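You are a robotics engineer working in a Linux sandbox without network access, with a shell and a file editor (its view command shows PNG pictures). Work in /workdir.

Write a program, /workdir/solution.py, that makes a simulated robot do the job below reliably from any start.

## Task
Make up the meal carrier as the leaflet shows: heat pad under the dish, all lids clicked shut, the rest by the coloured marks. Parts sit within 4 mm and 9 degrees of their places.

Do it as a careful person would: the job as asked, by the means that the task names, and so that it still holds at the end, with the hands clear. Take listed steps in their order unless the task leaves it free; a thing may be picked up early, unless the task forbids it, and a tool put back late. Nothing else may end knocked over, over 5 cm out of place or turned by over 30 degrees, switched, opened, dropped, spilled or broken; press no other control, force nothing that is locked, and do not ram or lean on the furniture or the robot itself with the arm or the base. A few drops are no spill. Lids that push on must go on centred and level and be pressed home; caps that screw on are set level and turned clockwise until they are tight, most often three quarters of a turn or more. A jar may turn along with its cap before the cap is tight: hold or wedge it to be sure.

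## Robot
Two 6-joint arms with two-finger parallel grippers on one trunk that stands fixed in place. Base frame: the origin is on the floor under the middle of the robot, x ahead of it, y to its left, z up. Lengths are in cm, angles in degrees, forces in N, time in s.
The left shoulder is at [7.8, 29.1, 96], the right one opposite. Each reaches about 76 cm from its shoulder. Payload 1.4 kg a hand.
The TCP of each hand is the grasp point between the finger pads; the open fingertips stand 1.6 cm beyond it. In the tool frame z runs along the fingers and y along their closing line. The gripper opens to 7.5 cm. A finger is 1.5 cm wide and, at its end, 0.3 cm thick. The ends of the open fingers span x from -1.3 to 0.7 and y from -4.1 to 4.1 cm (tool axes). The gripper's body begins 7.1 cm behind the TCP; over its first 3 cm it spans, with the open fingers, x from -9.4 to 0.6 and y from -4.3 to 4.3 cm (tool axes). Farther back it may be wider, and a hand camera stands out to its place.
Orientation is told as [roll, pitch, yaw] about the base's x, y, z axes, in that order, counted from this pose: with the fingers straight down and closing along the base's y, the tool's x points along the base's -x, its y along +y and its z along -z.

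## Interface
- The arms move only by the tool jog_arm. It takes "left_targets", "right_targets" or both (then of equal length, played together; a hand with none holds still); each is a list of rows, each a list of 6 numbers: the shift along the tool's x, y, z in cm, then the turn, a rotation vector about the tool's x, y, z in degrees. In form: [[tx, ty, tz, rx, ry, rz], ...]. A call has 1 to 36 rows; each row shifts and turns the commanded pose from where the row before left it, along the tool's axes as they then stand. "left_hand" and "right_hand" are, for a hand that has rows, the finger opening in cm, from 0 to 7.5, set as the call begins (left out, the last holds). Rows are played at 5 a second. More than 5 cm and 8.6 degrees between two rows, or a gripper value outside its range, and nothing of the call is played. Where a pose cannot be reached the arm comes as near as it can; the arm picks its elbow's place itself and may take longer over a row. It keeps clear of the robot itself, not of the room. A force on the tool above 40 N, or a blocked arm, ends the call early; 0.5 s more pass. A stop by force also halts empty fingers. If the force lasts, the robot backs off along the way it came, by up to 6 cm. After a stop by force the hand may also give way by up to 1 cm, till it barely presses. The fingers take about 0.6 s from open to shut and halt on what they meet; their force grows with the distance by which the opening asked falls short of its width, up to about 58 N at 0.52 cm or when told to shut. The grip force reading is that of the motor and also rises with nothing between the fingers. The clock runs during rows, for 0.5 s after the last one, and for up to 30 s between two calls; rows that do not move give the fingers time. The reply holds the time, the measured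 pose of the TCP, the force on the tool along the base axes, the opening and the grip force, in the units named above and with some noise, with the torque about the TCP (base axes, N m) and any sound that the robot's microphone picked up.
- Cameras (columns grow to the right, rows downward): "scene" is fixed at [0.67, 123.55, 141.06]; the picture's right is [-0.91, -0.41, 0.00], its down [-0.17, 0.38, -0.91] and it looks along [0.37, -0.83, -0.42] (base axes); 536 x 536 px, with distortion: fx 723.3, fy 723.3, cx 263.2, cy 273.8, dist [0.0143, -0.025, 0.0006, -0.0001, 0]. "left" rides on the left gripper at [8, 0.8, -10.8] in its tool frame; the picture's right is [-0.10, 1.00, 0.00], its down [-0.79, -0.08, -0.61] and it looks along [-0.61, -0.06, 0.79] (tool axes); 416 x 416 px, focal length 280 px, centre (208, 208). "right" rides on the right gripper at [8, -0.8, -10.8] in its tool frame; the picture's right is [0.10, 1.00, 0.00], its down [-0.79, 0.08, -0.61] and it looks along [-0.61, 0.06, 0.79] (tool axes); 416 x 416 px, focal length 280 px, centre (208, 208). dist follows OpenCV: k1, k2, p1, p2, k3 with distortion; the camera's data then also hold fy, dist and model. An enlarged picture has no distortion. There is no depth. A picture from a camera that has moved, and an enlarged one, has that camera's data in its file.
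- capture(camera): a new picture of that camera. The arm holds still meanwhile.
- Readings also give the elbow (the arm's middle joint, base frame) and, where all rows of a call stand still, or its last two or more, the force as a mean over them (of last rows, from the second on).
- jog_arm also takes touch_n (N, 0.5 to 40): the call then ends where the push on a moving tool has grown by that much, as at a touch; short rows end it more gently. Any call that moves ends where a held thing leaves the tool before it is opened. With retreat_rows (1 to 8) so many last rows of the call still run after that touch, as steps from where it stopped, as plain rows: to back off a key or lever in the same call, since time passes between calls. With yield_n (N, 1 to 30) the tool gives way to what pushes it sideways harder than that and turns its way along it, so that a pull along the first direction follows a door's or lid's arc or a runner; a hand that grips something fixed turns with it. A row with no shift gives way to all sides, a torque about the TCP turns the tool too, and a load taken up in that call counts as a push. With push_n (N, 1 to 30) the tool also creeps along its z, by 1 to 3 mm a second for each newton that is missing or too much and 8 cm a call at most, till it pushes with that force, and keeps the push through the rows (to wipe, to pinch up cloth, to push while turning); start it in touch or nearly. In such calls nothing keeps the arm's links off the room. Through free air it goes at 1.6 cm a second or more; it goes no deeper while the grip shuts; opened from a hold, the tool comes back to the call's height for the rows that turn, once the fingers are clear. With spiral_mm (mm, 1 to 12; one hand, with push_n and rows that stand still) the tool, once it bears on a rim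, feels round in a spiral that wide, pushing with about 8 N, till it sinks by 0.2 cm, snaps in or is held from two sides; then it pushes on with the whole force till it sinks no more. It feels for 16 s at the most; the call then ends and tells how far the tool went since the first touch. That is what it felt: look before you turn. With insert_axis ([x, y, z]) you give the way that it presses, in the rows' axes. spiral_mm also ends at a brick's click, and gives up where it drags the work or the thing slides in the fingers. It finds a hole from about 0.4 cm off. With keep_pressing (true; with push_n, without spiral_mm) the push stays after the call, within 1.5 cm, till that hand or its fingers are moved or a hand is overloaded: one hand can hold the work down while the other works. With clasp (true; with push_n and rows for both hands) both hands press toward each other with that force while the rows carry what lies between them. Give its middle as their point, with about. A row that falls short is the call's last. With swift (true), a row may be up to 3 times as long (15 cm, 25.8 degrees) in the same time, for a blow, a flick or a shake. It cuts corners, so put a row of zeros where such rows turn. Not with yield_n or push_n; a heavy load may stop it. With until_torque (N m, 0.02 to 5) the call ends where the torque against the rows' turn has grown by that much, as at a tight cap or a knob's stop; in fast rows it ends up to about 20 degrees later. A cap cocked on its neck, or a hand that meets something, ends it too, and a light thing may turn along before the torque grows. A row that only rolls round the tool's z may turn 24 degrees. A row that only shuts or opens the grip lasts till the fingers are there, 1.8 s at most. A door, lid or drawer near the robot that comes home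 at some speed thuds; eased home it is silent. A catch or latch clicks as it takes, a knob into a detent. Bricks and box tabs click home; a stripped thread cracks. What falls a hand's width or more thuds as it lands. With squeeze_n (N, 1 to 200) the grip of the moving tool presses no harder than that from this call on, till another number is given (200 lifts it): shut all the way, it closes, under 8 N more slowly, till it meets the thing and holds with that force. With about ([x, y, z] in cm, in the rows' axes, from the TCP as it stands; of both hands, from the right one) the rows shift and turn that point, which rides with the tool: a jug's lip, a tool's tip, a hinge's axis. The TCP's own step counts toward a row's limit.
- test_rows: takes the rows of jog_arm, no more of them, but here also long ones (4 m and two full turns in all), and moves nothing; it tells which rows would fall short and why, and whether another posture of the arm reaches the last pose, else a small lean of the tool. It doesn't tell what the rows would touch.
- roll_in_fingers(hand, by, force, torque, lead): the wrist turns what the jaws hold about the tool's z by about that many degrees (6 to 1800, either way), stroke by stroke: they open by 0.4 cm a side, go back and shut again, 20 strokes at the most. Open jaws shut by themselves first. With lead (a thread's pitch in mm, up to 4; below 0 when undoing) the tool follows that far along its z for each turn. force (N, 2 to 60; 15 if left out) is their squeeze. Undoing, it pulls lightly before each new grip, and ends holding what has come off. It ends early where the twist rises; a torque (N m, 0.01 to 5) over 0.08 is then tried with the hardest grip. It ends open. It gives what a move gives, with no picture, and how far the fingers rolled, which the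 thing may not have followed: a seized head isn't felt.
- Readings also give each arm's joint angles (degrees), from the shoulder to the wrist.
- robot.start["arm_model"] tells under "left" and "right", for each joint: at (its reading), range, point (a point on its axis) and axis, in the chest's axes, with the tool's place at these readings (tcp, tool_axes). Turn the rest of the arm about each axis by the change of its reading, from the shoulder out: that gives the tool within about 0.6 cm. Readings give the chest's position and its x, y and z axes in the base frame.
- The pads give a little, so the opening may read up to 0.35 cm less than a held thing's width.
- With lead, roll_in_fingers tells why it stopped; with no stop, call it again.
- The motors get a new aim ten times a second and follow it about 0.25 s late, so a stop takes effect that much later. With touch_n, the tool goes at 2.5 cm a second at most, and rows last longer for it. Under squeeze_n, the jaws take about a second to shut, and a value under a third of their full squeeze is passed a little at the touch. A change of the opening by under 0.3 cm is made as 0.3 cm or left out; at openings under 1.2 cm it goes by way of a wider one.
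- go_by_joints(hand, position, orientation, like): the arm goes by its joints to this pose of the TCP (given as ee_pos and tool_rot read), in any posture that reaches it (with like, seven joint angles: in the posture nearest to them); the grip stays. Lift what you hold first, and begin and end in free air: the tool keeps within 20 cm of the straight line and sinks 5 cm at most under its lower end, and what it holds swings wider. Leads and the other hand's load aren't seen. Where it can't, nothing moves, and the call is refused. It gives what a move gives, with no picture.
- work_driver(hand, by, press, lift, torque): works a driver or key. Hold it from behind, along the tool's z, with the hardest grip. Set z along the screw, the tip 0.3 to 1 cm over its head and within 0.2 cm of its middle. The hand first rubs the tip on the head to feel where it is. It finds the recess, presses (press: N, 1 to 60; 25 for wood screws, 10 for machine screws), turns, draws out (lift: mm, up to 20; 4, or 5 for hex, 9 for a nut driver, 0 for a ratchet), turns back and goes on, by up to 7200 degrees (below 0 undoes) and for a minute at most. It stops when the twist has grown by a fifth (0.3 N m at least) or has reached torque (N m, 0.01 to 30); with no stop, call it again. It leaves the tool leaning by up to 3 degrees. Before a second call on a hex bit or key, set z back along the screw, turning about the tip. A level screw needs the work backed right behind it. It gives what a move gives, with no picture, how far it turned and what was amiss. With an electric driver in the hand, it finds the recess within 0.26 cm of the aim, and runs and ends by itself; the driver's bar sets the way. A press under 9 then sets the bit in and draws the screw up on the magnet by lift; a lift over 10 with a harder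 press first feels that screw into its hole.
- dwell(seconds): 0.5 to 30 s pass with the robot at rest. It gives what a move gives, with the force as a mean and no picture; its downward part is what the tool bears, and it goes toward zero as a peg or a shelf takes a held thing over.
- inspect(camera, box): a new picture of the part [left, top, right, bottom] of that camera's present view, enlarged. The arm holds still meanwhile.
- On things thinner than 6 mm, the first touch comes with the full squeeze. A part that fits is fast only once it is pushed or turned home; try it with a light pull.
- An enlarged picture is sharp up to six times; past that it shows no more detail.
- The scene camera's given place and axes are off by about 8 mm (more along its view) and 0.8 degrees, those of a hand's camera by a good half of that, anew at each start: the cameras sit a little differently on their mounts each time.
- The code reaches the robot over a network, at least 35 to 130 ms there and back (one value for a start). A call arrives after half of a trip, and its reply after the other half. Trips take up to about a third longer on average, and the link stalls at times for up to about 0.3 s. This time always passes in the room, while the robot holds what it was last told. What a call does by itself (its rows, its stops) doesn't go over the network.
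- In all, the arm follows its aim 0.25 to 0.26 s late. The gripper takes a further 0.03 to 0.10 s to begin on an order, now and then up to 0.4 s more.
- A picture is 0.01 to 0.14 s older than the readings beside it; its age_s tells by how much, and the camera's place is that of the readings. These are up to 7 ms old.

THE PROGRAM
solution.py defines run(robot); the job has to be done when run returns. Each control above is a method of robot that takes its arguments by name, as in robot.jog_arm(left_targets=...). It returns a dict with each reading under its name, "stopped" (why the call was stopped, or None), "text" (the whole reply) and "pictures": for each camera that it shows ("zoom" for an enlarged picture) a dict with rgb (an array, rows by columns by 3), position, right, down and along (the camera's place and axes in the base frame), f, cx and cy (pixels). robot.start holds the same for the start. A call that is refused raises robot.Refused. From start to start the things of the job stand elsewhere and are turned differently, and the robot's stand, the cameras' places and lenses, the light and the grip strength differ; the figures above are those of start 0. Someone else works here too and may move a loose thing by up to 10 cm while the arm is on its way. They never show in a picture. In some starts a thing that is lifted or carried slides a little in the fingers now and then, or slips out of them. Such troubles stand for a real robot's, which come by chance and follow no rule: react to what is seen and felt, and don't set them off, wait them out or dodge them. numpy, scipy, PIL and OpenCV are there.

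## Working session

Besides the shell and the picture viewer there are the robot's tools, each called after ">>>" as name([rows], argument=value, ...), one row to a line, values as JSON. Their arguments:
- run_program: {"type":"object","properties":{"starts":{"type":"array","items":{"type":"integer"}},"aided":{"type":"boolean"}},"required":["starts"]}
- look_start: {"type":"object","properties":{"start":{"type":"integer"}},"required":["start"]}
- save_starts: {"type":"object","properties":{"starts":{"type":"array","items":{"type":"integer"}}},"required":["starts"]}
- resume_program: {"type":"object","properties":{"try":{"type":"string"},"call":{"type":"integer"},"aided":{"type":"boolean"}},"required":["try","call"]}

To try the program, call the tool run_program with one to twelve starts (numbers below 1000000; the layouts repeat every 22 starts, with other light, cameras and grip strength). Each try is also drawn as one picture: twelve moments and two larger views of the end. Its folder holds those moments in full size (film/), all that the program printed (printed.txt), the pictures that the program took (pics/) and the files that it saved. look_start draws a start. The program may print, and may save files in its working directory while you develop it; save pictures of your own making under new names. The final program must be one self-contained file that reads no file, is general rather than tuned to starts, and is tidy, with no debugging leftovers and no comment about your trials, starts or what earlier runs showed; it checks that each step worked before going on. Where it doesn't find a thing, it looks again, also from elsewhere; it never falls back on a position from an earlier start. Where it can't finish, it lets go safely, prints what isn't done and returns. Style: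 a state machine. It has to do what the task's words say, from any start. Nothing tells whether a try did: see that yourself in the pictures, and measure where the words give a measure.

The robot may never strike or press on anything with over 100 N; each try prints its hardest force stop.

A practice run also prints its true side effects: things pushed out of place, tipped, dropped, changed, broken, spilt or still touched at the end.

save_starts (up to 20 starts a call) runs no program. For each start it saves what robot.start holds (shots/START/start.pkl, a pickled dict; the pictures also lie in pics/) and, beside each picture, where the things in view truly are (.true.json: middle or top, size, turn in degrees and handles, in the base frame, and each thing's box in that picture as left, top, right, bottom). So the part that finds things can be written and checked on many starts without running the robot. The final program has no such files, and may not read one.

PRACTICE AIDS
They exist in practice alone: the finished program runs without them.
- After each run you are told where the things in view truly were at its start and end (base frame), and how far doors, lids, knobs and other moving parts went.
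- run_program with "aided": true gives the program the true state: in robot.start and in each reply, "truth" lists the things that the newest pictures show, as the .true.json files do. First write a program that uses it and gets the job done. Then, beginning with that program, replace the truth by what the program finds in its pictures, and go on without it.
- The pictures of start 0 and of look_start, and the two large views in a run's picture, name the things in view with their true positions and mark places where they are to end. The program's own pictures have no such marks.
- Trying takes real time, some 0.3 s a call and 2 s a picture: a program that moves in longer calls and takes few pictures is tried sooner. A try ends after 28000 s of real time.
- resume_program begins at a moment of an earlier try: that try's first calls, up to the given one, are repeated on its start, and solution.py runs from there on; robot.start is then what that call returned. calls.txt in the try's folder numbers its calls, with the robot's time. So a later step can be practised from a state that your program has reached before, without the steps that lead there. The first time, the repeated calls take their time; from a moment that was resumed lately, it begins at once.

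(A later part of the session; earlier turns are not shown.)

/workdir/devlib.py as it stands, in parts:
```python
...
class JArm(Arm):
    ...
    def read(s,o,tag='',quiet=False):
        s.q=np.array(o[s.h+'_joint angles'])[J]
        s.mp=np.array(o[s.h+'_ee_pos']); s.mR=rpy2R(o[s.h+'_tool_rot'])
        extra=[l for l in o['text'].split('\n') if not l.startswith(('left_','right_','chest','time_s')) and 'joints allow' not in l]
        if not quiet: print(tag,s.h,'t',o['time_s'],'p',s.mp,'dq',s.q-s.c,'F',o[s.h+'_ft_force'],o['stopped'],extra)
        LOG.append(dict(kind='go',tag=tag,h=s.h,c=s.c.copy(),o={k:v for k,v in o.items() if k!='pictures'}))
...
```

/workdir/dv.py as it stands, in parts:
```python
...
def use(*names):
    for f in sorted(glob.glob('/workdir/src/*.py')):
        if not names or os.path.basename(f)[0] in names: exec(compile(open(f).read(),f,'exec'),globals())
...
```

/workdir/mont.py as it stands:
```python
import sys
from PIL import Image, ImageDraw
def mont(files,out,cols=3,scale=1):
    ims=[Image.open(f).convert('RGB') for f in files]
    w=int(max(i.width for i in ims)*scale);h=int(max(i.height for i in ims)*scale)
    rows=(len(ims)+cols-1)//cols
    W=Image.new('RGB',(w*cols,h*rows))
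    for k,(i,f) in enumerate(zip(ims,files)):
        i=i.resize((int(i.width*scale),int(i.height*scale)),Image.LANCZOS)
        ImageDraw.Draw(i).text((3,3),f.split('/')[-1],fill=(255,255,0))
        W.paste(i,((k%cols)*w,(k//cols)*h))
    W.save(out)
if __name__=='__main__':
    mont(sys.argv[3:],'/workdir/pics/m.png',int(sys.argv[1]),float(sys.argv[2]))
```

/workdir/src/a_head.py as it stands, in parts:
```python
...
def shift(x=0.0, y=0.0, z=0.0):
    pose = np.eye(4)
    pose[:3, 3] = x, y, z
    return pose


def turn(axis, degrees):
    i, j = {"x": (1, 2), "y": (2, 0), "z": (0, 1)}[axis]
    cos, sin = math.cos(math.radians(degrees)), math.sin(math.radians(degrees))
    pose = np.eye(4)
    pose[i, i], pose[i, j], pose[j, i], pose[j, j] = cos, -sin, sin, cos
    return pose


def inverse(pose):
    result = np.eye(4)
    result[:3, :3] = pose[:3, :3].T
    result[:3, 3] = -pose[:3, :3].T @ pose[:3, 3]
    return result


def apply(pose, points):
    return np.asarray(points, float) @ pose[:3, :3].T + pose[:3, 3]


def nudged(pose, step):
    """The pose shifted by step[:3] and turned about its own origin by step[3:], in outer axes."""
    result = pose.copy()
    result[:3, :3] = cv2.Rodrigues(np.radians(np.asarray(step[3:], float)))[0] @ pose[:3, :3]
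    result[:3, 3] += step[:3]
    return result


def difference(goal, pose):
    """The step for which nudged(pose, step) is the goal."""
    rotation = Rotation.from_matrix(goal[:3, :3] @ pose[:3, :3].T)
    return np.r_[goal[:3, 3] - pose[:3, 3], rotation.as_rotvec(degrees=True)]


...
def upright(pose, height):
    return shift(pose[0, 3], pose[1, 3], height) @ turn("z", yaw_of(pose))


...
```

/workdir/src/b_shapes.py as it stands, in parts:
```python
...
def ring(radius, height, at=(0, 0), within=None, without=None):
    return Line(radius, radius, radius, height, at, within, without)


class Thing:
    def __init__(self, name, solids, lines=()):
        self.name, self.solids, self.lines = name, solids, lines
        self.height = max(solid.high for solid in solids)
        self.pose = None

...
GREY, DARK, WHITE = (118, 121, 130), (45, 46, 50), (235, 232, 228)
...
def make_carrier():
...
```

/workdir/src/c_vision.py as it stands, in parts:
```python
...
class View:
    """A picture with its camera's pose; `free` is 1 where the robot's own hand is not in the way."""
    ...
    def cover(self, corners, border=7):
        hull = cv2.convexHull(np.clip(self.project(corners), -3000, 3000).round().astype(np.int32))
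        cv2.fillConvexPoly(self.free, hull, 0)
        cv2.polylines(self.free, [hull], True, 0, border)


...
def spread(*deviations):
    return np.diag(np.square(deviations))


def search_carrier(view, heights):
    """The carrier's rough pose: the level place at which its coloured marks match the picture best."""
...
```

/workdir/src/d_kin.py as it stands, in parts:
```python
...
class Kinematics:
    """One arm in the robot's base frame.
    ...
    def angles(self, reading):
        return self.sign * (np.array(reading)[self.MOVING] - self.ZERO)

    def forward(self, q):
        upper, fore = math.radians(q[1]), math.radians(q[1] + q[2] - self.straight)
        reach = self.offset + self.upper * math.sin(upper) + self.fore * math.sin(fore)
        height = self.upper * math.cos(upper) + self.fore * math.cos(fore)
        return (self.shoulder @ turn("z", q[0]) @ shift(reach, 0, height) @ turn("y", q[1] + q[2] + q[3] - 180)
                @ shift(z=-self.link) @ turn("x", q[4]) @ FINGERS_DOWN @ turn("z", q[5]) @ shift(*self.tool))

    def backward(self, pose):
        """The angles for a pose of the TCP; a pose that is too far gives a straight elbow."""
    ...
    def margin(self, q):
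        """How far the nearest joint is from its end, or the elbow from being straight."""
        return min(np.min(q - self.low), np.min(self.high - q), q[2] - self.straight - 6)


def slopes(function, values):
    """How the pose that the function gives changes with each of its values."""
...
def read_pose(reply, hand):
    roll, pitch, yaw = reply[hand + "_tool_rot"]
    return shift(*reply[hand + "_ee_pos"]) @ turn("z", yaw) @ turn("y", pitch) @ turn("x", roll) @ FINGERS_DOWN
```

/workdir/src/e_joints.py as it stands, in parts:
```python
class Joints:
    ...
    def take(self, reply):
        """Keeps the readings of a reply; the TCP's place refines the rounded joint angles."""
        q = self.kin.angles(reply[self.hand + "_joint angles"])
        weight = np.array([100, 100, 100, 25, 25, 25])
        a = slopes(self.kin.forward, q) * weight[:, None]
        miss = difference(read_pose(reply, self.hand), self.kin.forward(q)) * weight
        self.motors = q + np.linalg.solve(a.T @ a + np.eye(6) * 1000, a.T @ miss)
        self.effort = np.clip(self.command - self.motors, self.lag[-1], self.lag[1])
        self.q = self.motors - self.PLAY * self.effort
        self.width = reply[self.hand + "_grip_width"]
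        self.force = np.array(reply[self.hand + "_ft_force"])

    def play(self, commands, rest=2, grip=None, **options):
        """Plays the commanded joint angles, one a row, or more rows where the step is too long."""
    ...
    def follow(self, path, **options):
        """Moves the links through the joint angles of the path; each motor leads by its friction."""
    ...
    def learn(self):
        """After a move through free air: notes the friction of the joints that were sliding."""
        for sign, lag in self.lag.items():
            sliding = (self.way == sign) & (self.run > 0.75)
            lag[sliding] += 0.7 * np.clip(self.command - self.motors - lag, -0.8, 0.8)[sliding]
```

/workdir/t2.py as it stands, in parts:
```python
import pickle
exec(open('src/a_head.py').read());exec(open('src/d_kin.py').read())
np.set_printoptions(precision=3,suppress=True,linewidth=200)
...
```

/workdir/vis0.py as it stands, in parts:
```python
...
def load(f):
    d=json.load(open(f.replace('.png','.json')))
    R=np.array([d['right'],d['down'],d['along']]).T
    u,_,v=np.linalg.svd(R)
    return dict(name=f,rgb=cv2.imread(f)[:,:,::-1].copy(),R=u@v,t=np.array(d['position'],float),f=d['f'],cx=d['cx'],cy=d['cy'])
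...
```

View /workdir/pics/m.png

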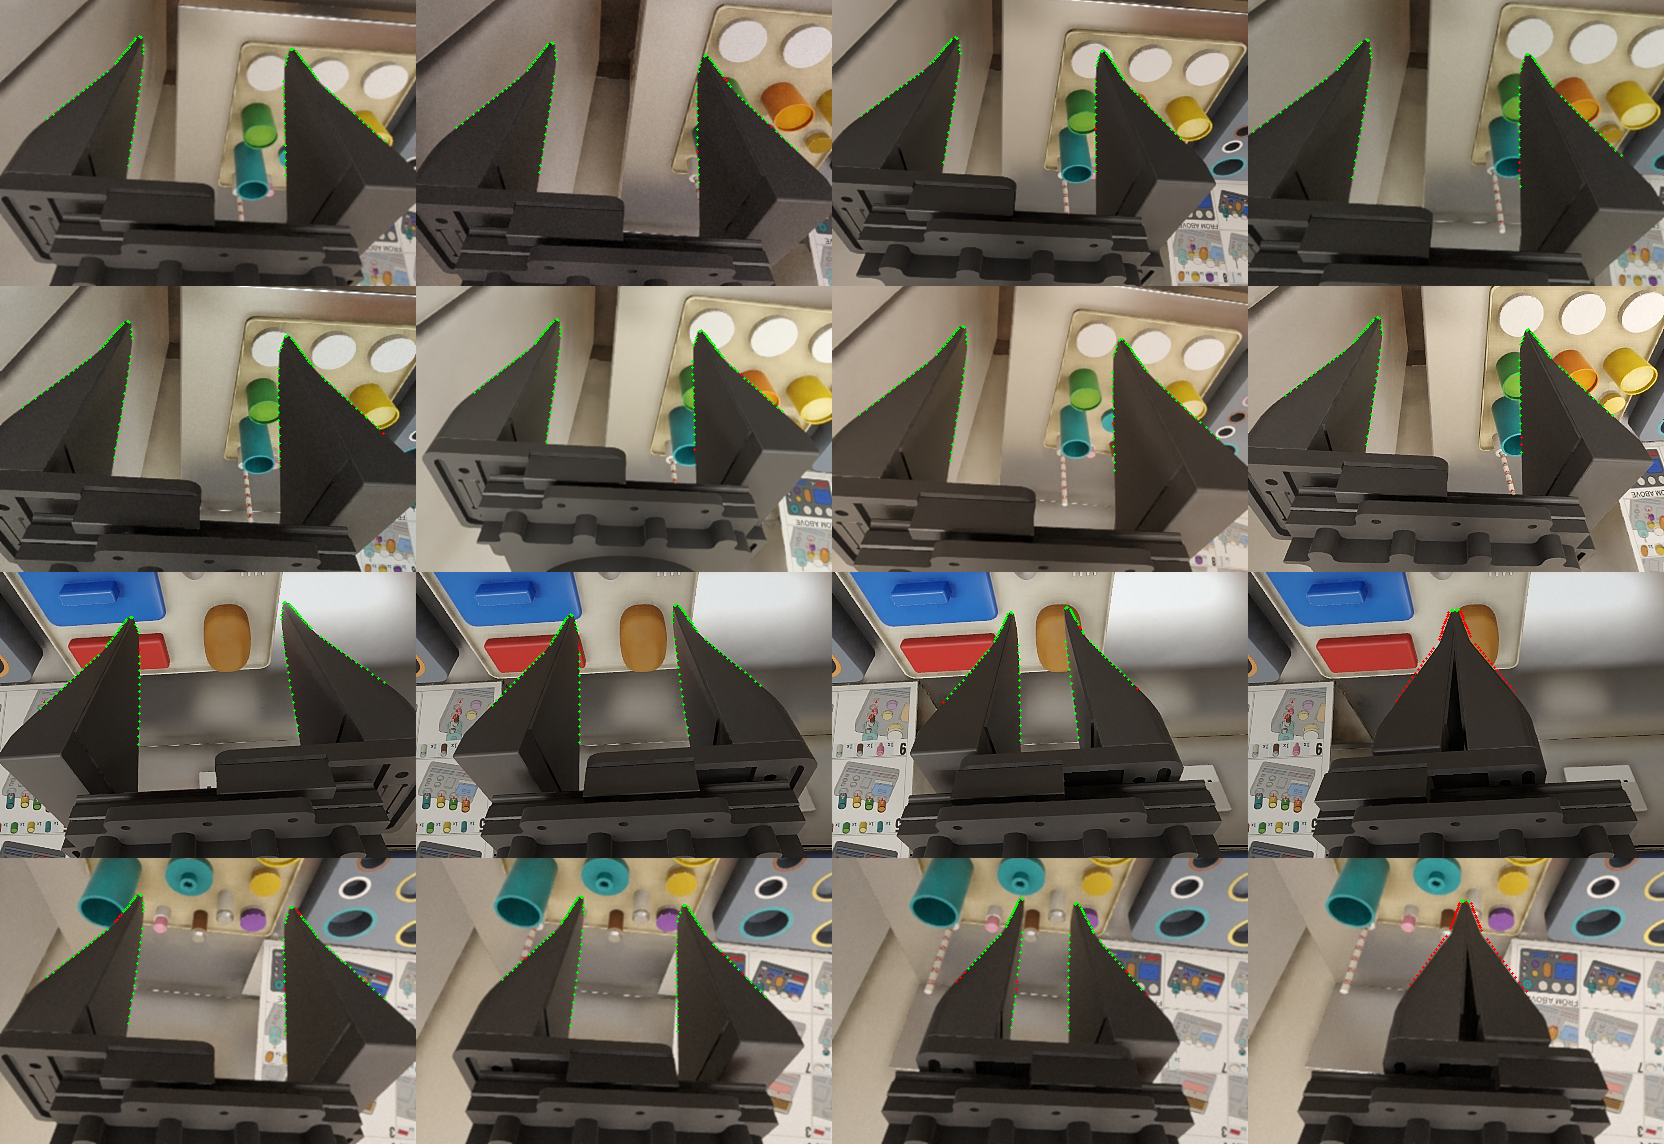

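```bash
cd /workdir && cat >> src/b_shapes.py <<'E'

# The outline that a hand's camera sees of a finger, y counted from its pad.
FINGER_OUTLINE = np.array([[0.76, 2.1, -4.7], [0.66, 0.73, -1.15], [0.66, 0.24, 1.59],
                           [0.54, 0.02, 1.62], [-0.63, -0.04, 1.4], [-4.37, 0.17, -2.8]])
# Cuts across a finger: z, from x to x, thickness.
FINGER_CUTS = np.array([[1.6, -0.7, 0.66, 0.28], [-1.15, -3.0, 0.7, 0.75], [-4.7, -6.1, 0.8, 2.15], [-6.9, -9.9, 0.8, 2.5]])
OPEN = 7.5


def finger_pieces(width):
    """The corners of convex pieces that cover both fingers and their rail, in the tool frame."""
    pieces = [np.array([(x, y, z) for x in (-9.9, 0.9) for y in (-6.5, 6.5) for z in (-6.8, -9)])]
    for side in (1, -1):
        for cuts in zip(FINGER_CUTS, FINGER_CUTS[1:]):
            pieces.append(np.array([(x, side * (width / 2 + y), z) for z, back, front, thick in cuts
                                    for x in (back, front) for y in (0, thick)]))
    return pieces


def make_fingers():
    lines = []
    for side in (1, -1):
        corners = (FINGER_OUTLINE + (0, OPEN / 2, 0)) * (1, side, 1)
        for start, end, count in zip(corners, corners[1:], (24, 20, 3, 3, 24)):
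            line = ring(1, 0, within=DARK, without=GREY)
            line.points = np.linspace(start, end, count + 4)[2:-2]
            line.directions = np.tile(side * (end - start) / np.linalg.norm(end - start), (count, 1))
            lines.append(line)
    return Thing("fingers", [], lines)

E
sed -i 's/self.height = max(solid.high for solid in solids)/self.height = max([solid.high for solid in solids], default=0)/' src/b_shapes.py
cat > src/f_arm.py <<'E'

class Arm(Joints):
    """An arm that knows where its hand truly is.

    A Kalman filter, fed by the carrier's edges in the hand camera's pictures, holds what
    the readings miss: offsets, play and sag of the joints, the place of the arm's base
    in the world, the camera's turn on its mount, and a rest that is valid near the last picture.
    """
    BASE, MOUNT, LOCAL = slice(21, 27), slice(27, 33), slice(33, 39)
    DOUBT = np.array([2.5] * 6 + [0.1] * 6 + [0.15] * 6 + [0.5] * 3 + [3, 3, 3, 0.1, 0.1, 5]
                     + [0.06, 0.06, 0.06, 0.4, 0.4, 0.4] + [0.05, 0.05, 0.05, 0.1, 0.1, 0.1])

    def __init__(self, robot, hand):
        super().__init__(robot, hand)
        picture = robot.start["pictures"][hand]
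        camera = shift(*picture["position"])
        camera[:3, :3] = Rotation.from_matrix(np.c_[picture["right"], picture["down"], picture["along"]]).as_matrix()
        self.mount = inverse(read_pose(robot.start, hand)) @ camera
        self.base = np.eye(4)
        self.errors = np.zeros(len(self.DOUBT))
        self.covariance = np.diag(self.DOUBT ** 2)
        self.seen_at = self.q
        self.balance = np.ones(3)

    def kept(self, q):
        return math.exp(-np.linalg.norm(q - self.seen_at) / 20)

    def tool_at(self, q, errors=None):
        """The true pose of the TCP in the world at these joint angles."""
        errors = self.errors if errors is None else errors
        upper, fore, hand = np.sin(np.radians(np.cumsum(q[1:4]) - [0, self.kin.straight, 0]))
        bent = q + errors[:6] + errors[6:12] * self.effort + errors[12:18] * (q - [0, 45, 60, 55, 0, 0]) / 50
        bent[1:4] += errors[18:21] * [upper + fore - 1.7, fore - 1, hand - 0.35]
        pose = nudged(np.eye(4), errors[self.BASE]) @ self.base @ self.kin.forward(bent)
        return nudged(pose, errors[self.LOCAL] * self.kept(q))

    def view_at(self, errors):
        """The pose of the TCP as the camera on its measured mount would have it."""
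        return self.tool_at(self.q, errors) @ nudged(np.eye(4), errors[self.MOUNT])

    @property
    def tool(self):
        return self.tool_at(self.q)

    @property
    def grip_frame(self):
        return self.view_at(self.errors)

    def solve(self, goal, rounds=4):
        nominal = inverse(self.base) @ goal
        for _ in range(rounds):
            q = self.kin.backward(nominal)
            nominal = self.kin.forward(q) @ inverse(self.tool_at(q)) @ goal
        return self.kin.backward(nominal)

    def photograph(self):
        reply = self.robot.capture(camera=self.hand)
        self.take(reply)
        self.picture = reply["pictures"][self.hand]
        kept = np.ones(len(self.errors))
        kept[self.LOCAL] = 0.9 * self.kept(self.q)
        self.errors *= kept
        self.covariance = self.covariance * np.outer(kept, kept) + np.diag((1 - kept ** 2) * self.DOUBT ** 2)
        self.seen_at = self.q
        view = View(self.picture, self.grip_frame @ self.mount, self.balance)
        for piece in finger_pieces(self.width):
            view.cover(apply(self.grip_frame, piece))
        return view

    def register(self, view, carrier, others, reaches=(5, 3, 2, 2)):
        """Corrects the arm's model and the view's pose by the carrier's edges, if they fit."""
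        frame = self.grip_frame
        lever = -np.eye(6)
        lever[:3, 3:] = np.radians(np.cross(frame[:3, 3], np.eye(3)))
        effect = lever @ slopes(self.view_at, self.errors)
        expected = effect @ self.covariance @ effect.T
        fit = Fit(carrier, np.eye(4), expected, [view], others, reaches)
        if fit.hits >= 40 and fit.quality > 0.55:
            gain = self.covariance @ effect.T @ np.linalg.inv(expected)
            start, goal = self.errors, inverse(fit.pose) @ frame
            for _ in range(3):
                miss = lever @ difference(goal, self.grip_frame) + effect @ (self.errors - start)
                self.errors = start + gain @ miss
            self.covariance = self.covariance - gain @ (expected - fit.covariance) @ gain.T
            view.pose = self.grip_frame @ self.mount
        return fit

    def find_fingers(self, pictures):
        """Measures where the camera sits on the hand; in the mean of the pictures only the fingers stay sharp."""
        mean = dict(pictures[0], rgb=np.mean([picture["rgb"] for picture in pictures], axis=0))
        view = View(mean, self.mount, np.ones(3))
        about = self.mount
        fit = Fit(make_fingers(), np.eye(4), spread(0.5, 0.5, 0.5, 0.4, 0.4, 0.4), [view],
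                  reaches=(26, 18, 12, 8, 5, 3, 2, 2))
        if fit.quality > 0.6:
            self.mount = inverse(fit.pose) @ about
        return fit

    def move(self, goal, speed=3.0, **options):
        """Goes straight in joint space."""
        step = difference(goal, self.tool)
        rows = int(max(np.linalg.norm(step[:3]) / speed, np.linalg.norm(step[3:]) / speed / 2)) + 2
        reply = self.follow(np.linspace(self.q, self.solve(goal), rows + 1)[1:], **options)
        self.learn()
        return reply


def hand_pose(position, yaw, tilt, lean=0.0):
    """With tilt the fingers point forward; lean turns their closing line out of the level."""
    return shift(*position) @ turn("z", yaw) @ turn("y", -tilt) @ turn("x", lean) @ FINGERS_DOWN

E
cat > solution.py <<'E'
exec(open('/workdir/dv.py').read());use('a','b','c','d','e','f')
LOG=[]
def go(A,*p):
    T=hand_pose(p[:3],*p[3:])
    for k in range(30):
        if A.kin.margin(A.solve(T))>6: break
        d=(A.base@A.kin.shoulder)[:3,3]-T[:3,3];d[2]=0;T=shift(*(d/np.linalg.norm(d)))@T
    A.move(T)
def shot(A,C,tag,reg=True,**k):
    v=A.photograph();p0=A.grip_frame
    F=A.register(v,C,[],**k) if reg else None
    if F: print(tag,A.hand,p0[:3,3],F.count,F.hits,difference(A.grip_frame,p0))
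    LOG.append(dict(tag=tag,h=A.hand,pic=A.picture,pose=v.pose,q=A.q,motors=A.motors,effort=A.effort,command=A.command,frame=A.grip_frame,free=v.free>0,mount=A.mount));return v
def run(robot):
    L=Arm(robot,'left');R=Arm(robot,'right');C=make_carrier()
    for A,sg,poses in((L,1,[(-4,12,10,-15,15),(4,10,9,-20,28),(5,0,9,-35,32),(-2,-6,9,-35,20,8),(-8,4,8,-85,5),(-2,8,8,-80,20,-8),(-6,0,12,10,5),(0,14,9,-50,10)]),
                (R,-1,[(-4,-10,9,25,15),(4,-12,9,25,32),(2,-8,14,45,30,8),(-6,-14,9,60,10),(-4,-12,9,0,25,-8),(-2,-16,10,70,25),(-8,-4,10,20,5)])):
        pics=[robot.start['pictures'][A.hand]]
        for p in [(34,30*sg,99,0,10),(37,14*sg,99,-20*sg,15)]:
            A.move(hand_pose(p[:3],*p[3:]));v=A.photograph();pics.append(A.picture)
        F=A.find_fingers(pics);print('fingers',F.count,F.hits,difference(F.pose,np.eye(4)))
        v=A.photograph();g=search_carrier(v,np.arange(70,90,2));F=Fit(C,g,spread(2,2,2,4,4,4),[v],reaches=(12,9,6,4,3,2));print(F.pose,F.count,F.hits)
        A.base=inverse(upright(F.pose,F.pose[2,3]))
        shot(A,C,'cal',reaches=(16,12,9,6,4,3,2,2))
        for p in poses: go(A,*p);shot(A,C,'cal',reaches=(14,9,6,4,3,2,2,2))
        print(A.errors)
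        if sg==1:
            go(A,0,8,8,-25,22);mid=(A.lag[1]+A.lag[-1])/2;half=(A.lag[1]-A.lag[-1])/2;shot(A,C,'arrive');A.play([A.motors+mid]);shot(A,C,'centre')
            for j in (0,1,2,3,4):
                for s in (1,1,-1,-1,-1,1):
                    c=A.motors+mid;b=c.copy();b[j]+=s*(half[j]+[.6,.7,.5,.5,.6][j]);A.play([b,b,c+np.eye(6)[j]*s*.25],rest=1);shot(A,C,f'p{j}')
            P=[(-10,30,16,0,10),(0,34,14,0,20),(8,30,8,0,30),(-6,27,7,0,10),(-4,40,6,0,5),(0,28,7,-70,10),(0,34,7,70,10),(-8,36,8,60,5),(-8,30,8,-80,5),(6,40,6,10,28),(2,6,16,-20,40),(0,18,18,-20,45)]
        else: P=[(-10,-32,16,0,5),(0,-32,15,0,20),(8,-30,14,0,35),(-8,-33,6,0,0),(-8,-28,7,-50,10),(-6,-36,9,60,10),(6,-27,7,0,25),(10,-33,8,0,35),(4,-28,9,-50,20),(2,-36,10,40,20),(6,-42,14,-10,45),(0,-10,18,20,45)]
        for p in P: go(A,*p);shot(A,C,'tray',reg=False)
        go(A,-18,35*sg,20,0,0)
    pickle.dump(LOG,open('log.pkl','wb'))
E
```

```text
(no output)
```

>>> run_program(starts=[4])

```text
start 4: the program crashed; ended at 2 s after 2 calls; force stops 0; side effects: none; picture: runs/009_start4/film.png
truly, at the start (base frame, cm): meal carrier middle [48.2, 16.0, 77.8], turned -91.0 degrees; heat pad middle [60.3, 43.7, 77.2], turned -91.0 degrees; dinner dish middle [39.6, 44.1, 78.7], turned -91.0 degrees; finger roll middle [58.7, 56.1, 78.4], turned -91.0 degrees; easy grip fork middle [43.2, 58.8, 77.4], turned -1.0 degrees; easy grip spoon middle [43.2, 53.6, 77.4], turned -1.0 degrees; soup pot middle [45.4, -17.0, 78.9], turned -91.0 degrees; pea pot middle [45.3, -25.3, 78.9], turned -91.0 degrees; custard pot middle [45.5, -8.7, 78.9], turned -91.0 degrees; feeding cup middle [53.6, -25.4, 80.4], turned -91.0 degrees; drinking straw middle [61.0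, -26.2, 83.1], turned -91.0 degrees; butter portion middle [53.0, -8.1, 77.3], turned -91.0 degrees; jam portion middle [59.8, -8.2, 77.3], turned -91.0 degrees; little salt pot middle [56.9, -12.3, 78.6], turned -91.0 degrees; little pepper pot middle [61.0, -15.4, 78.6], turned -91.0 degrees; diet peg middle [61.1, -20.7, 78.3], turned -91.0 degrees
truly, at the end (base frame, cm): meal carrier middle [48.2, 16.0, 77.8], turned -91.0 degrees; heat pad middle [60.3, 43.7, 77.2], turned -91.0 degrees; dinner dish middle [39.6, 44.1, 78.7], turned -91.0 degrees; finger roll middle [58.7, 56.1, 78.4], turned -91.0 degrees; easy grip fork middle [43.2, 58.8, 77.4], turned -1.0 degrees; easy grip spoon middle [43.2, 53.6, 77.4], turned -1.0 degrees; soup pot middle [45.4, -17.0, 78.9], turned -91.0 degrees; pea pot middle [45.3, -25.3, 78.9], turned -91.0 degrees; custard pot middle [45.5, -8.7, 78.9], turned -91.0 degrees; feeding cup middle [53.6, -25.4, 80.4], turned -91.0 degrees; drinking straw middle [61.0, -26.2, 83.1], turned -91.0 degrees; butter portion middle [53.0, -8.1, 77.3], turned -91.0 degrees; jam portion middle [59.8, -8.2, 77.3], turned -91.0 degrees; little salt pot middle [56.9, -12.3, 78.6], turned -91.0 degrees; little pepper pot middle [61.0, -15.4, 78.6], turned -91.0 degrees; diet peg middle [61.1, -20.7, 78.3], turned -91.0 degrees
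Traceback (most recent call last):
  File "solution.py", line 20, in run
    A.move(hand_pose(p[:3],*p[3:]));v=A.photograph();pics.append(A.picture)
                                      ~~~~~~~~~~~~^^
  File "/workdir/src/f_arm.py", line 58, in photograph
    self.take(reply)
    ~~~~~~~~~^^^^^^^
  File "/workdir/src/e_joints.py", line 17, in take
    q = self.kin.angles(reply[self.hand + "_joint angles"])
                        ~~~~~^^^^^^^^^^^^^^^^^^^^^^^^^^^^^
KeyError: 'left_joint angles'
```

```bash
cd /workdir && cat $(ls -d runs/* | tail -1)/printed.txt | cut -c1-170 | head -32
```

```text
Traceback (most recent call last):
  File "solution.py", line 20, in run
    A.move(hand_pose(p[:3],*p[3:]));v=A.photograph();pics.append(A.picture)
                                      ~~~~~~~~~~~~^^
  File "/workdir/src/f_arm.py", line 58, in photograph
    self.take(reply)
    ~~~~~~~~~^^^^^^^
  File "/workdir/src/e_joints.py", line 17, in take
    q = self.kin.angles(reply[self.hand + "_joint angles"])
                        ~~~~~^^^^^^^^^^^^^^^^^^^^^^^^^^^^^
KeyError: 'left_joint angles'
```

```bash
cd /workdir && python3 - <<'E'
s=open('src/e_joints.py').read()
s=s.replace('''        self.motors = q + np.linalg.solve(a.T @ a + np.eye(6) * 1000, a.T @ miss)
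        self.effort = np.clip(self.command - self.motors, self.lag[-1], self.lag[1])
        self.q = self.motors - self.PLAY * self.effort
        self.width = reply[self.hand + "_grip_width"]
        self.force = np.array(reply[self.hand + "_ft_force"])
''','''        self.note(q + np.linalg.solve(a.T @ a + np.eye(6) * 1000, a.T @ miss))
        self.width = reply[self.hand + "_grip_width"]
        self.force = np.array(reply[self.hand + "_ft_force"])

    def note(self, motors):
        self.motors = motors
        self.effort = np.clip(self.command - motors, self.lag[-1], self.lag[1])
        self.q = motors - self.PLAY * self.effort
''')
open('src/e_joints.py','w').write(s)
s=open('src/f_arm.py').read()
s=s.replace('''        picture = robot.start["pictures"][hand]
        camera = shift(*picture["position"])
        camera[:3, :3] = Rotation.from_matrix(np.c_[picture["right"], picture["down"], picture["along"]]).as_matrix()
        self.mount = inverse(read_pose(robot.start, hand)) @ camera
''','''        self.given_mount = inverse(read_pose(robot.start, hand)) @ camera_pose(robot.start["pictures"][hand])
        self.mount = self.given_mount
''').replace('''        reply = self.robot.capture(camera=self.hand)
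        self.take(reply)
        self.picture = reply["pictures"][self.hand]
''','''        self.picture = self.robot.capture(camera=self.hand)["pictures"][self.hand]
        self.note(self.kin.backward(camera_pose(self.picture) @ inverse(self.given_mount)))
''')
open('src/f_arm.py','w').write(s)
s=open('src/d_kin.py').read()
s+='''
def camera_pose(picture):
    pose = shift(*picture["position"])
    pose[:3, :3] = Rotation.from_matrix(np.c_[picture["right"], picture["down"], picture["along"]]).as_matrix()
    return pose

'''
open('src/d_kin.py','w').write(s)
E
```

```text
(no output)
```

>>> run_program(starts=[4])

```text
start 4: the program ran to its end; ended at 178 s after 156 calls; force stops 0; side effects: mc cup on the floor; mc straw is still touched; picture: runs/010_start4/film.png
truly, at the start (base frame, cm): meal carrier middle [48.2, 16.0, 77.8], turned -91.0 degrees; heat pad middle [60.3, 43.7, 77.2], turned -91.0 degrees; dinner dish middle [39.6, 44.1, 78.7], turned -91.0 degrees; finger roll middle [58.7, 56.1, 78.4], turned -91.0 degrees; easy grip fork middle [43.2, 58.8, 77.4], turned -1.0 degrees; easy grip spoon middle [43.2, 53.6, 77.4], turned -1.0 degrees; soup pot middle [45.4, -17.0, 78.9], turned -91.0 degrees; pea pot middle [45.3, -25.3, 78.9], turned -91.0 degrees; custard pot middle [45.5, -8.7, 78.9], turned -91.0 degrees; feeding cup middle [53.6, -25.4, 80.4], turned -91.0 degrees; drinking straw middle [61.0, -26.2, 83.1], turned -91.0 degrees; butter portion middle [53.0, -8.1, 77.3], turned -91.0 degrees; jam portion middle [59.8, -8.2, 77.3], turned -91.0 degrees; little salt pot middle [56.9, -12.3, 78.6], turned -91.0 degrees; little pepper pot middle [61.0, -15.4, 78.6], turned -91.0 degrees; diet peg middle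 [61.1, -20.7, 78.3], turned -91.0 degrees
truly, at the end (base frame, cm): meal carrier middle [48.2, 16.0, 77.8], turned -91.0 degrees; heat pad middle [60.3, 43.7, 77.2], turned -91.0 degrees; dinner dish middle [39.6, 44.1, 78.7], turned -91.0 degrees; finger roll middle [58.7, 56.1, 78.4], turned -91.0 degrees; easy grip fork middle [43.2, 58.8, 77.4], turned -1.0 degrees; easy grip spoon middle [43.2, 53.6, 77.4], turned -1.0 degrees; soup pot middle [37.5, -22.6, 78.9], turned -76.0 degrees; pea pot middle [36.2, -34.2, 78.9], turned -58.0 degrees; custard pot middle [34.9, -15.8, 78.9], turned -72.0 degrees; feeding cup middle [41.6, -37.5, 2.5], turned 170.0 degrees; drinking straw middle [54.7, -27.0, 83.2], turned -77.0 degrees; butter portion middle [41.8, -12.9, 77.3], turned -73.0 degrees; jam portion middle [48.3, -10.9, 77.3], turned -73.0 degrees; little salt pot middle [46.8, -15.7, 78.6], turned -73.0 degrees; little pepper pot middle [51.8, -17.2, 78.6], turned -72.0 degrees; diet peg middle [53.2, -22.2, 78.3], turned -72.0 degrees
.94  7.83] 652 636 [ 0.02 -0.   -0.02 -0.01 -0.    0.02]
p1 left [-0.25  7.83  7.79] 652 641 [ 0.02  0.1   0.01 -0.02 -0.01  0.11]
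p1 left [-0.16  7.87  8.15] 656 645 [ 0.01  0.05  0.   -0.01  0.01  0.04]
p1 left [-0.11  7.89  8.27] 657 644 [-0.    0.01 -0.01  0.01 -0.    0.  ]
p1 left [-0.03  7.92  8.57] 659 646 [-0.02 -0.03  0.01 -0.03  0.02 -0.01]
p1 left [-0.11  7.99  8.26] 657 646 [ 0.   -0.09  0.01 -0.03 -0.01 -0.07]
p2 left [-0.33  7.97  8.09] 662 648 [ 0.   -0.05 -0.01  0.02  0.   -0.09]
p2 left [-0.62  7.9   7.79] 661 650 [-0.01  0.05  0.   -0.01 -0.01  0.03]
p2 left [-0.12  7.83  8.26] 657 641 [ 0.    0.06  0.   -0.01 -0.    0.05]
p2 left [0.36 7.89 8.73] 645 627 [ 0.01 -0.05 -0.02 -0.03  0.01 -0.01]
p2 left [0.65 7.87 8.96] 637 620 [ 0.   -0.06  0.02 -0.01 -0.02 -0.08]
p2 left [0.31 7.93 8.64] 648 637 [-0.02 -0.07 -0.01  0.    0.01 -0.09]
p3 left [0.18 7.8  8.61] 651 639 [-0.    0.06  0.    0.01 -0.    0.04]
p3 left [0.05 7.86 8.61] 655 641 [ 0.03  0.01 -0.01 -0.05 -0.01  0.05]
p3 left [0.31 7.72 8.64] 644 631 [ 0.03  0.12  0.01  0.01 -0.01  0.12]
p3 left [0.55 7.84 8.72] 637 623 [-0.01 -0.02 -0.02  0.    0.02 -0.02]
p3 left [0.75 7.77 8.75] 626 610 [ 0.    0.02  0.01 -0.01  0.01  0.01]
p3 left [0.67 7.9  8.73] 632 617 [-0.02 -0.08  0.   -0.01  0.   -0.09]
p4 left [0.65 7.89 8.74] 623 605 [ 0.01  0.02 -0.   -0.04 -0.01  0.04]
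p4 left [0.7  8.   8.71] 615 596 [-0.01  0.04  0.02 -0.05 -0.01  0.04]
p4 left [0.66 7.94 8.73] 620 602 [ 0.02  0.05  0.    0.04 -0.01  0.05]
p4 left [0.7  7.95 8.74] 623 611 [-0.02 -0.01 -0.   -0.02  0.01  0.01]
p4 left [0.69 7.87 8.78] 626 611 [-0.02 -0.   -0.02  0.01  0.01 -0.02]
p4 left [0.66 8.   8.74] 620 604 [ 0.03 -0.01  0.02 -0.04 -0.03 -0.02]
fingers 148 148 [-0.03  0.27 -0.18 -0.35 -0.23 -0.21]
[[  0.94  -0.34  -0.08  55.38]
 [  0.34   0.94   0.05 -19.11]
 [  0.05  -0.07   1.    69.46]
 [  0.     0.     0.     1.  ]] 1248 144
cal right [-15.38  11.02  29.6 ] 1261 171 [0. 0. 0. 0. 0. 0.]
cal right [-1.4  -9.8  12.31] 734 91 [0. 0. 0. 0. 0. 0.]
cal right [  4.78 -12.8   12.32] 435 52 [0. 0. 0. 0. 0. 0.]
cal right [-0.3  -7.   12.93] 819 137 [0. 0. 0. 0. 0. 0.]
cal right [ -3.63 -11.88  12.28] 1085 142 [0. 0. 0. 0. 0. 0.]
cal right [ -2.22 -12.75  11.91] 513 73 [0. 0. 0. 0. 0. 0.]
cal right [ -2.44 -15.56  12.2 ] 1156 133 [0. 0. 0. 0. 0. 0.]
cal right [-6.13 -6.35 11.96] 907 105 [0. 0. 0. 0. 0. 0.]
[0. 0. 0. 0. 0. 0. 0. 0. 0. 0. 0. 0. 0. 0. 0. 0. 0. 0. 0. 0. 0. 0. 0. 0. 0. 0. 0. 0. 0. 0. 0. 0. 0. 0. 0. 0. 0. 0. 0.]
```

```bash
cd /workdir && cat $(ls -d runs/* | tail -1)/printed.txt | cut -c1-170 | head -24
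```

```text
fingers 148 147 [-0.18 -0.09  0.25 -0.18 -0.13 -0.  ]
[[ 1.   -0.02  0.05 47.07]
 [ 0.02  1.   -0.   16.95]
 [-0.05  0.    1.   78.64]
 [ 0.    0.    0.    1.  ]] 1037 1022
cal left [-9.7  -2.81 20.06] 1036 1022 [-1.06  0.07 -0.54 -0.23 -3.06 -0.  ]
cal left [-3.79 12.2  10.01] 696 687 [-0.71  0.45 -0.06 -0.29 -0.18  0.01]
cal left [ 4.17 10.23  9.59] 492 484 [-0.13 -0.09 -0.04 -0.11  0.09 -0.04]
cal left [ 4.75 -1.02  9.15] 496 484 [ 0.11  0.27 -0.04  0.22 -0.02  0.22]
cal left [-2.46 -5.86  8.09] 696 675 [-0.13 -0.08 -0.1   0.    0.14  0.02]
cal left [-8.2   3.77  8.28] 700 691 [ 0.14 -0.14  0.    0.27 -0.47  0.01]
cal left [-1.94  8.25  8.07] 889 830 [ 0.13  0.02 -0.03  0.15 -0.23 -0.14]
cal left [-5.94  0.18 11.81] 1014 1000 [ 0.    0.04  0.01  0.07 -0.07  0.04]
cal left [ 0.25 13.92  9.19] 824 808 [-0.05 -0.05  0.01 -0.08  0.11 -0.03]
[ 1.2  -0.16  0.23 -2.63  0.51  2.48  0.16 -0.04  0.02  0.01  0.05 -0.03 -0.14  0.03 -0.04 -0.05 -0.14  0.06  0.31  0.05  0.84 -2.51 -0.27 -0.84  0.01 -0.06  1.04  0.01  
 -0.03 -0.03  0.01 -0.05  0.06 -0.02]
arrive left [-0.22  8.16  7.99] 648 635 [ 0.05 -0.    0.03 -0.15 -0.01  0.07]
centre left [-0.17  8.01  8.04] 648 635 [ 0.01  0.13 -0.02  0.04  0.02  0.09]
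p0 left [-0.16  8.24  8.02] 648 636 [-0.   -0.08  0.   -0.03  0.   -0.11]
p0 left [-0.14  8.31  8.01] 644 632 [ 0.    0.02  0.   -0.01 -0.    0.02]
p0 left [-0.14  8.13  8.03] 653 642 [-0.02 -0.03 -0.   -0.01  0.01 -0.04]
p0 left [-0.19  7.95  8.03] 655 640 [ 0.02  0.04 -0.    0.01 -0.01  0.03]
p0 left [-0.21  7.78  8.03] 661 647 [ 0.01  0.05 -0.   -0.01  0.01  0.07]
p0 left [-0.17  8.    8.02] 655 643 [-0.02 -0.07  0.02 -0.01 -0.   -0.1 ]
```

```bash
cd /workdir && ls runs/010_start4/pics | grep right.png | head -5 && python3 mont.py 4 1 $(ls runs/010_start4/pics/*right.png | head -4) && cat > t6.py <<'E'
exec(open('dv.py').read());use('a','b','c','d','e','f')
L=pickle.load(open('runs/010_start4/log.pkl','rb'));S=pickle.load(open('shots/4/start.pkl','rb'))
K=Kinematics(S['arm_model']['left'],np.array(S['chest position']));C=make_carrier()
W=[e for e in L if e['h']=='left' and e['tag'][0] in 'apc' and e['tag']!='cal']
base=None
for e in W:
    v=View(e['pic'],e['pose'],np.ones(3));v.free=e['free'].astype(np.float32);F=Fit(C,np.eye(4),spread(1,1,1,2,2,2),[v],reaches=(3,2,2))
    T=inverse(F.pose)@e['frame']
    if base is None: base=T@inverse(K.forward(e['motors']));q0=e['motors']
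    q=K.backward(inverse(base)@T)
    print(e['tag'],'true',q-q0,'true-read',q-e['motors'],'eff',e['command']-e['motors'])
E
python3 t6.py
```

```text
000_right.png
132_right.png
134_right.png
135_right.png
136_right.png
arrive true [-0.  0.  0.  0. -0.  0.] true-read [-0.  0.  0.  0. -0.  0.] eff [-0.44 -1.77  0.59 -1.3   1.17 -1.19]
centre true [-0.01  0.02 -0.03 -0.01  0.01 -0.07] true-read [ 0.04 -0.04  0.02 -0.04  0.14 -0.04] eff [ 0.   -0.22 -0.42  0.14  0.15  0.11]
p0 true [-0.01 -0.    0.   -0.04  0.   -0.06] true-read [-0.12 -0.05  0.03 -0.08  0.16 -0.03] eff [ 0.04 -0.15 -0.49  0.16  0.04  0.09]
p0 true [ 0.24 -0.02  0.05 -0.07  0.01 -0.06] true-read [-0.08 -0.09  0.09 -0.09  0.18 -0.05] eff [-0.01 -0.18 -0.46  0.18  0.03  0.07]
p0 true [-0.07 -0.02  0.02 -0.06 -0.01 -0.06] true-read [-0.13 -0.11  0.13 -0.11  0.17 -0.06] eff [-0.03 -0.19 -0.4   0.13  0.02  0.07]
p0 true [-0.22 -0.01 -0.   -0.05 -0.01 -0.06] true-read [-0.07 -0.09  0.11 -0.13  0.18 -0.06] eff [-0.09 -0.15 -0.47  0.14  0.03  0.1 ]
p0 true [-0.42 -0.01 -0.02 -0.04 -0.01 -0.07] true-read [-0.02 -0.05  0.04 -0.09  0.17 -0.08] eff [-0.04 -0.13 -0.52  0.2   0.02  0.07]
p0 true [-0.3  -0.02 -0.01 -0.04 -0.01 -0.07] true-read [-0.14 -0.09  0.07 -0.08  0.18 -0.05] eff [-0.04 -0.19 -0.45  0.17  0.01  0.12]
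p1 true [-0.3   0.29  0.01 -0.05 -0.03 -0.06] true-read [-0.13 -0.06  0.09 -0.14  0.16 -0.09] eff [-0.05 -0.18 -0.48  0.11  0.03  0.04]
p1 true [-0.3   0.29  0.01 -0.05 -0.03 -0.06] true-read [-0.01 -0.1   0.09 -0.14  0.14 -0.08] eff [ 0.08  0.05 -0.47  0.17 -0.01  0.09]
p1 true [-0.3  -0.16 -0.05 -0.04 -0.02 -0.06] true-read [ 0.05 -0.04 -0.03 -0.03  0.15 -0.04] eff [ 0.01  0.1  -0.53  0.26  0.02  0.12]
p1 true [-0.32 -0.28 -0.09 -0.05  0.   -0.07] true-read [ 0.03 -0.05  0.03 -0.08  0.19 -0.05] eff [-0.04 -0.3  -0.37  0.13  0.03  0.1 ]
p1 true [-0.32 -0.67 -0.17 -0.02 -0.   -0.06] true-read [-0.01 -0.05 -0.02 -0.03  0.2  -0.08] eff [-0.1  -0.03 -0.44  0.19  0.02  0.05]
p1 true [-0.33 -0.26 -0.13 -0.04 -0.   -0.07] true-read [-0.13 -0.07  0.04 -0.1   0.18 -0.12] eff [-0.15 -0.33 -0.45  0.11  0.    0.05]
p2 true [-0.33 -0.29  0.3  -0.05 -0.02 -0.07] true-read [-0.22 -0.04  0.01 -0.08  0.18 -0.09] eff [-0.13 -0.11 -0.67  0.19  0.03  0.11]
p2 true [-0.35 -0.34  0.92 -0.06 -0.03 -0.08] true-read [-0.17 -0.14  0.16 -0.15  0.14 -0.09] eff [ 0.01 -0.21 -0.7   0.11 -0.01  0.1 ]
p2 true [-0.33 -0.28 -0.09 -0.06 -0.01 -0.06] true-read [-0.06 -0.09  0.06 -0.1   0.15 -0.04] eff [ 0.04 -0.17  0.19  0.22  0.01  0.12]
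p2 true [-0.31 -0.21 -1.07 -0.03  0.02 -0.05] true-read [-0.1   0.   -0.01 -0.1   0.2  -0.09] eff [-0.11 -0.14  0.18  0.13  0.04  0.03]
p2 true [-0.3  -0.2  -1.61 -0.03  0.04 -0.06] true-read [-0.17 -0.01 -0.02 -0.1   0.23 -0.07] eff [-0.12 -0.19 -0.18  0.17  0.02  0.11]
p2 true [-0.3  -0.2  -0.91 -0.01 -0.   -0.04] true-read [-0.27 -0.05  0.07 -0.12  0.21 -0.07] eff [-0.15 -0.19 -0.83  0.12  0.04  0.07]
p3 true [-0.3  -0.2  -0.94  0.29 -0.01 -0.04] true-read [-0.19 -0.08  0.08 -0.11  0.19 -0.05] eff [ 0.03 -0.19 -0.43  0.13  0.01  0.11]
p3 true [-0.3  -0.22 -0.91  0.48 -0.   -0.05] true-read [-0.13 -0.    0.   -0.13  0.13 -0.08] eff [ 0.01 -0.07 -0.57  0.2  -0.05  0.06]
p3 true [-0.3  -0.24 -0.9  -0.13  0.01 -0.05] true-read [ 0.02 -0.   -0.04 -0.09  0.17 -0.06] eff [ 0.1  -0.15 -0.53  0.56  0.05  0.11]
p3 true [-0.3  -0.24 -0.92 -0.61  0.04 -0.06] true-read [-0.03  0.03 -0.06 -0.06  0.23 -0.05] eff [-0.09 -0.12 -0.47  0.43  0.04  0.1 ]
p3 true [-0.3  -0.23 -0.93 -1.11  0.04 -0.05] true-read [ 0.01  0.02 -0.06 -0.03  0.23 -0.03] eff [-0.02 -0.19 -0.45  0.45  0.01  0.1 ]
p3 true [-0.3  -0.25 -0.91 -0.88  0.04 -0.06] true-read [-0.12 -0.02 -0.   -0.06  0.24 -0.05] eff [-0.17 -0.18 -0.44  0.16  0.03  0.07]
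p4 true [-0.31 -0.26 -0.89 -0.9   0.43 -0.06] true-read [-0.06 -0.01  0.01 -0.08  0.2  -0.05] eff [ 0.02 -0.14 -0.49  0.16 -0.17  0.08]
p4 true [-0.31 -0.27 -0.89 -0.89  0.91 -0.06] true-read [ 0.01 -0.09  0.07 -0.06  0.17 -0.04] eff [ 0.02 -0.23 -0.41  0.17 -0.24  0.09]
p4 true [-0.32 -0.26 -0.91 -0.88  0.73 -0.05] true-read [ 0.03 -0.02 -0.06  0.01  0.23 -0.05] eff [-0.02 -0.1  -0.57  0.23  0.01  0.08]
p4 true [-0.32 -0.26 -0.92 -0.88  0.54 -0.07] true-read [ 0.01 -0.07  0.05 -0.05  0.24 -0.07] eff [-0.07 -0.22 -0.36  0.11 -0.04  0.07]
p4 true [-0.33 -0.24 -0.97 -0.84  0.32 -0.06] true-read [-0.01 -0.07  0.1  -0.09  0.25 -0.05] eff [-0.07 -0.18 -0.37  0.09 -0.01  0.1 ]
p4 true [-0.33 -0.27 -0.93 -0.88  0.76 -0.06] true-read [ 0.   -0.03 -0.01 -0.04  0.19 -0.02] eff [-0.03 -0.09 -0.62  0.25 -0.23  0.12]
```

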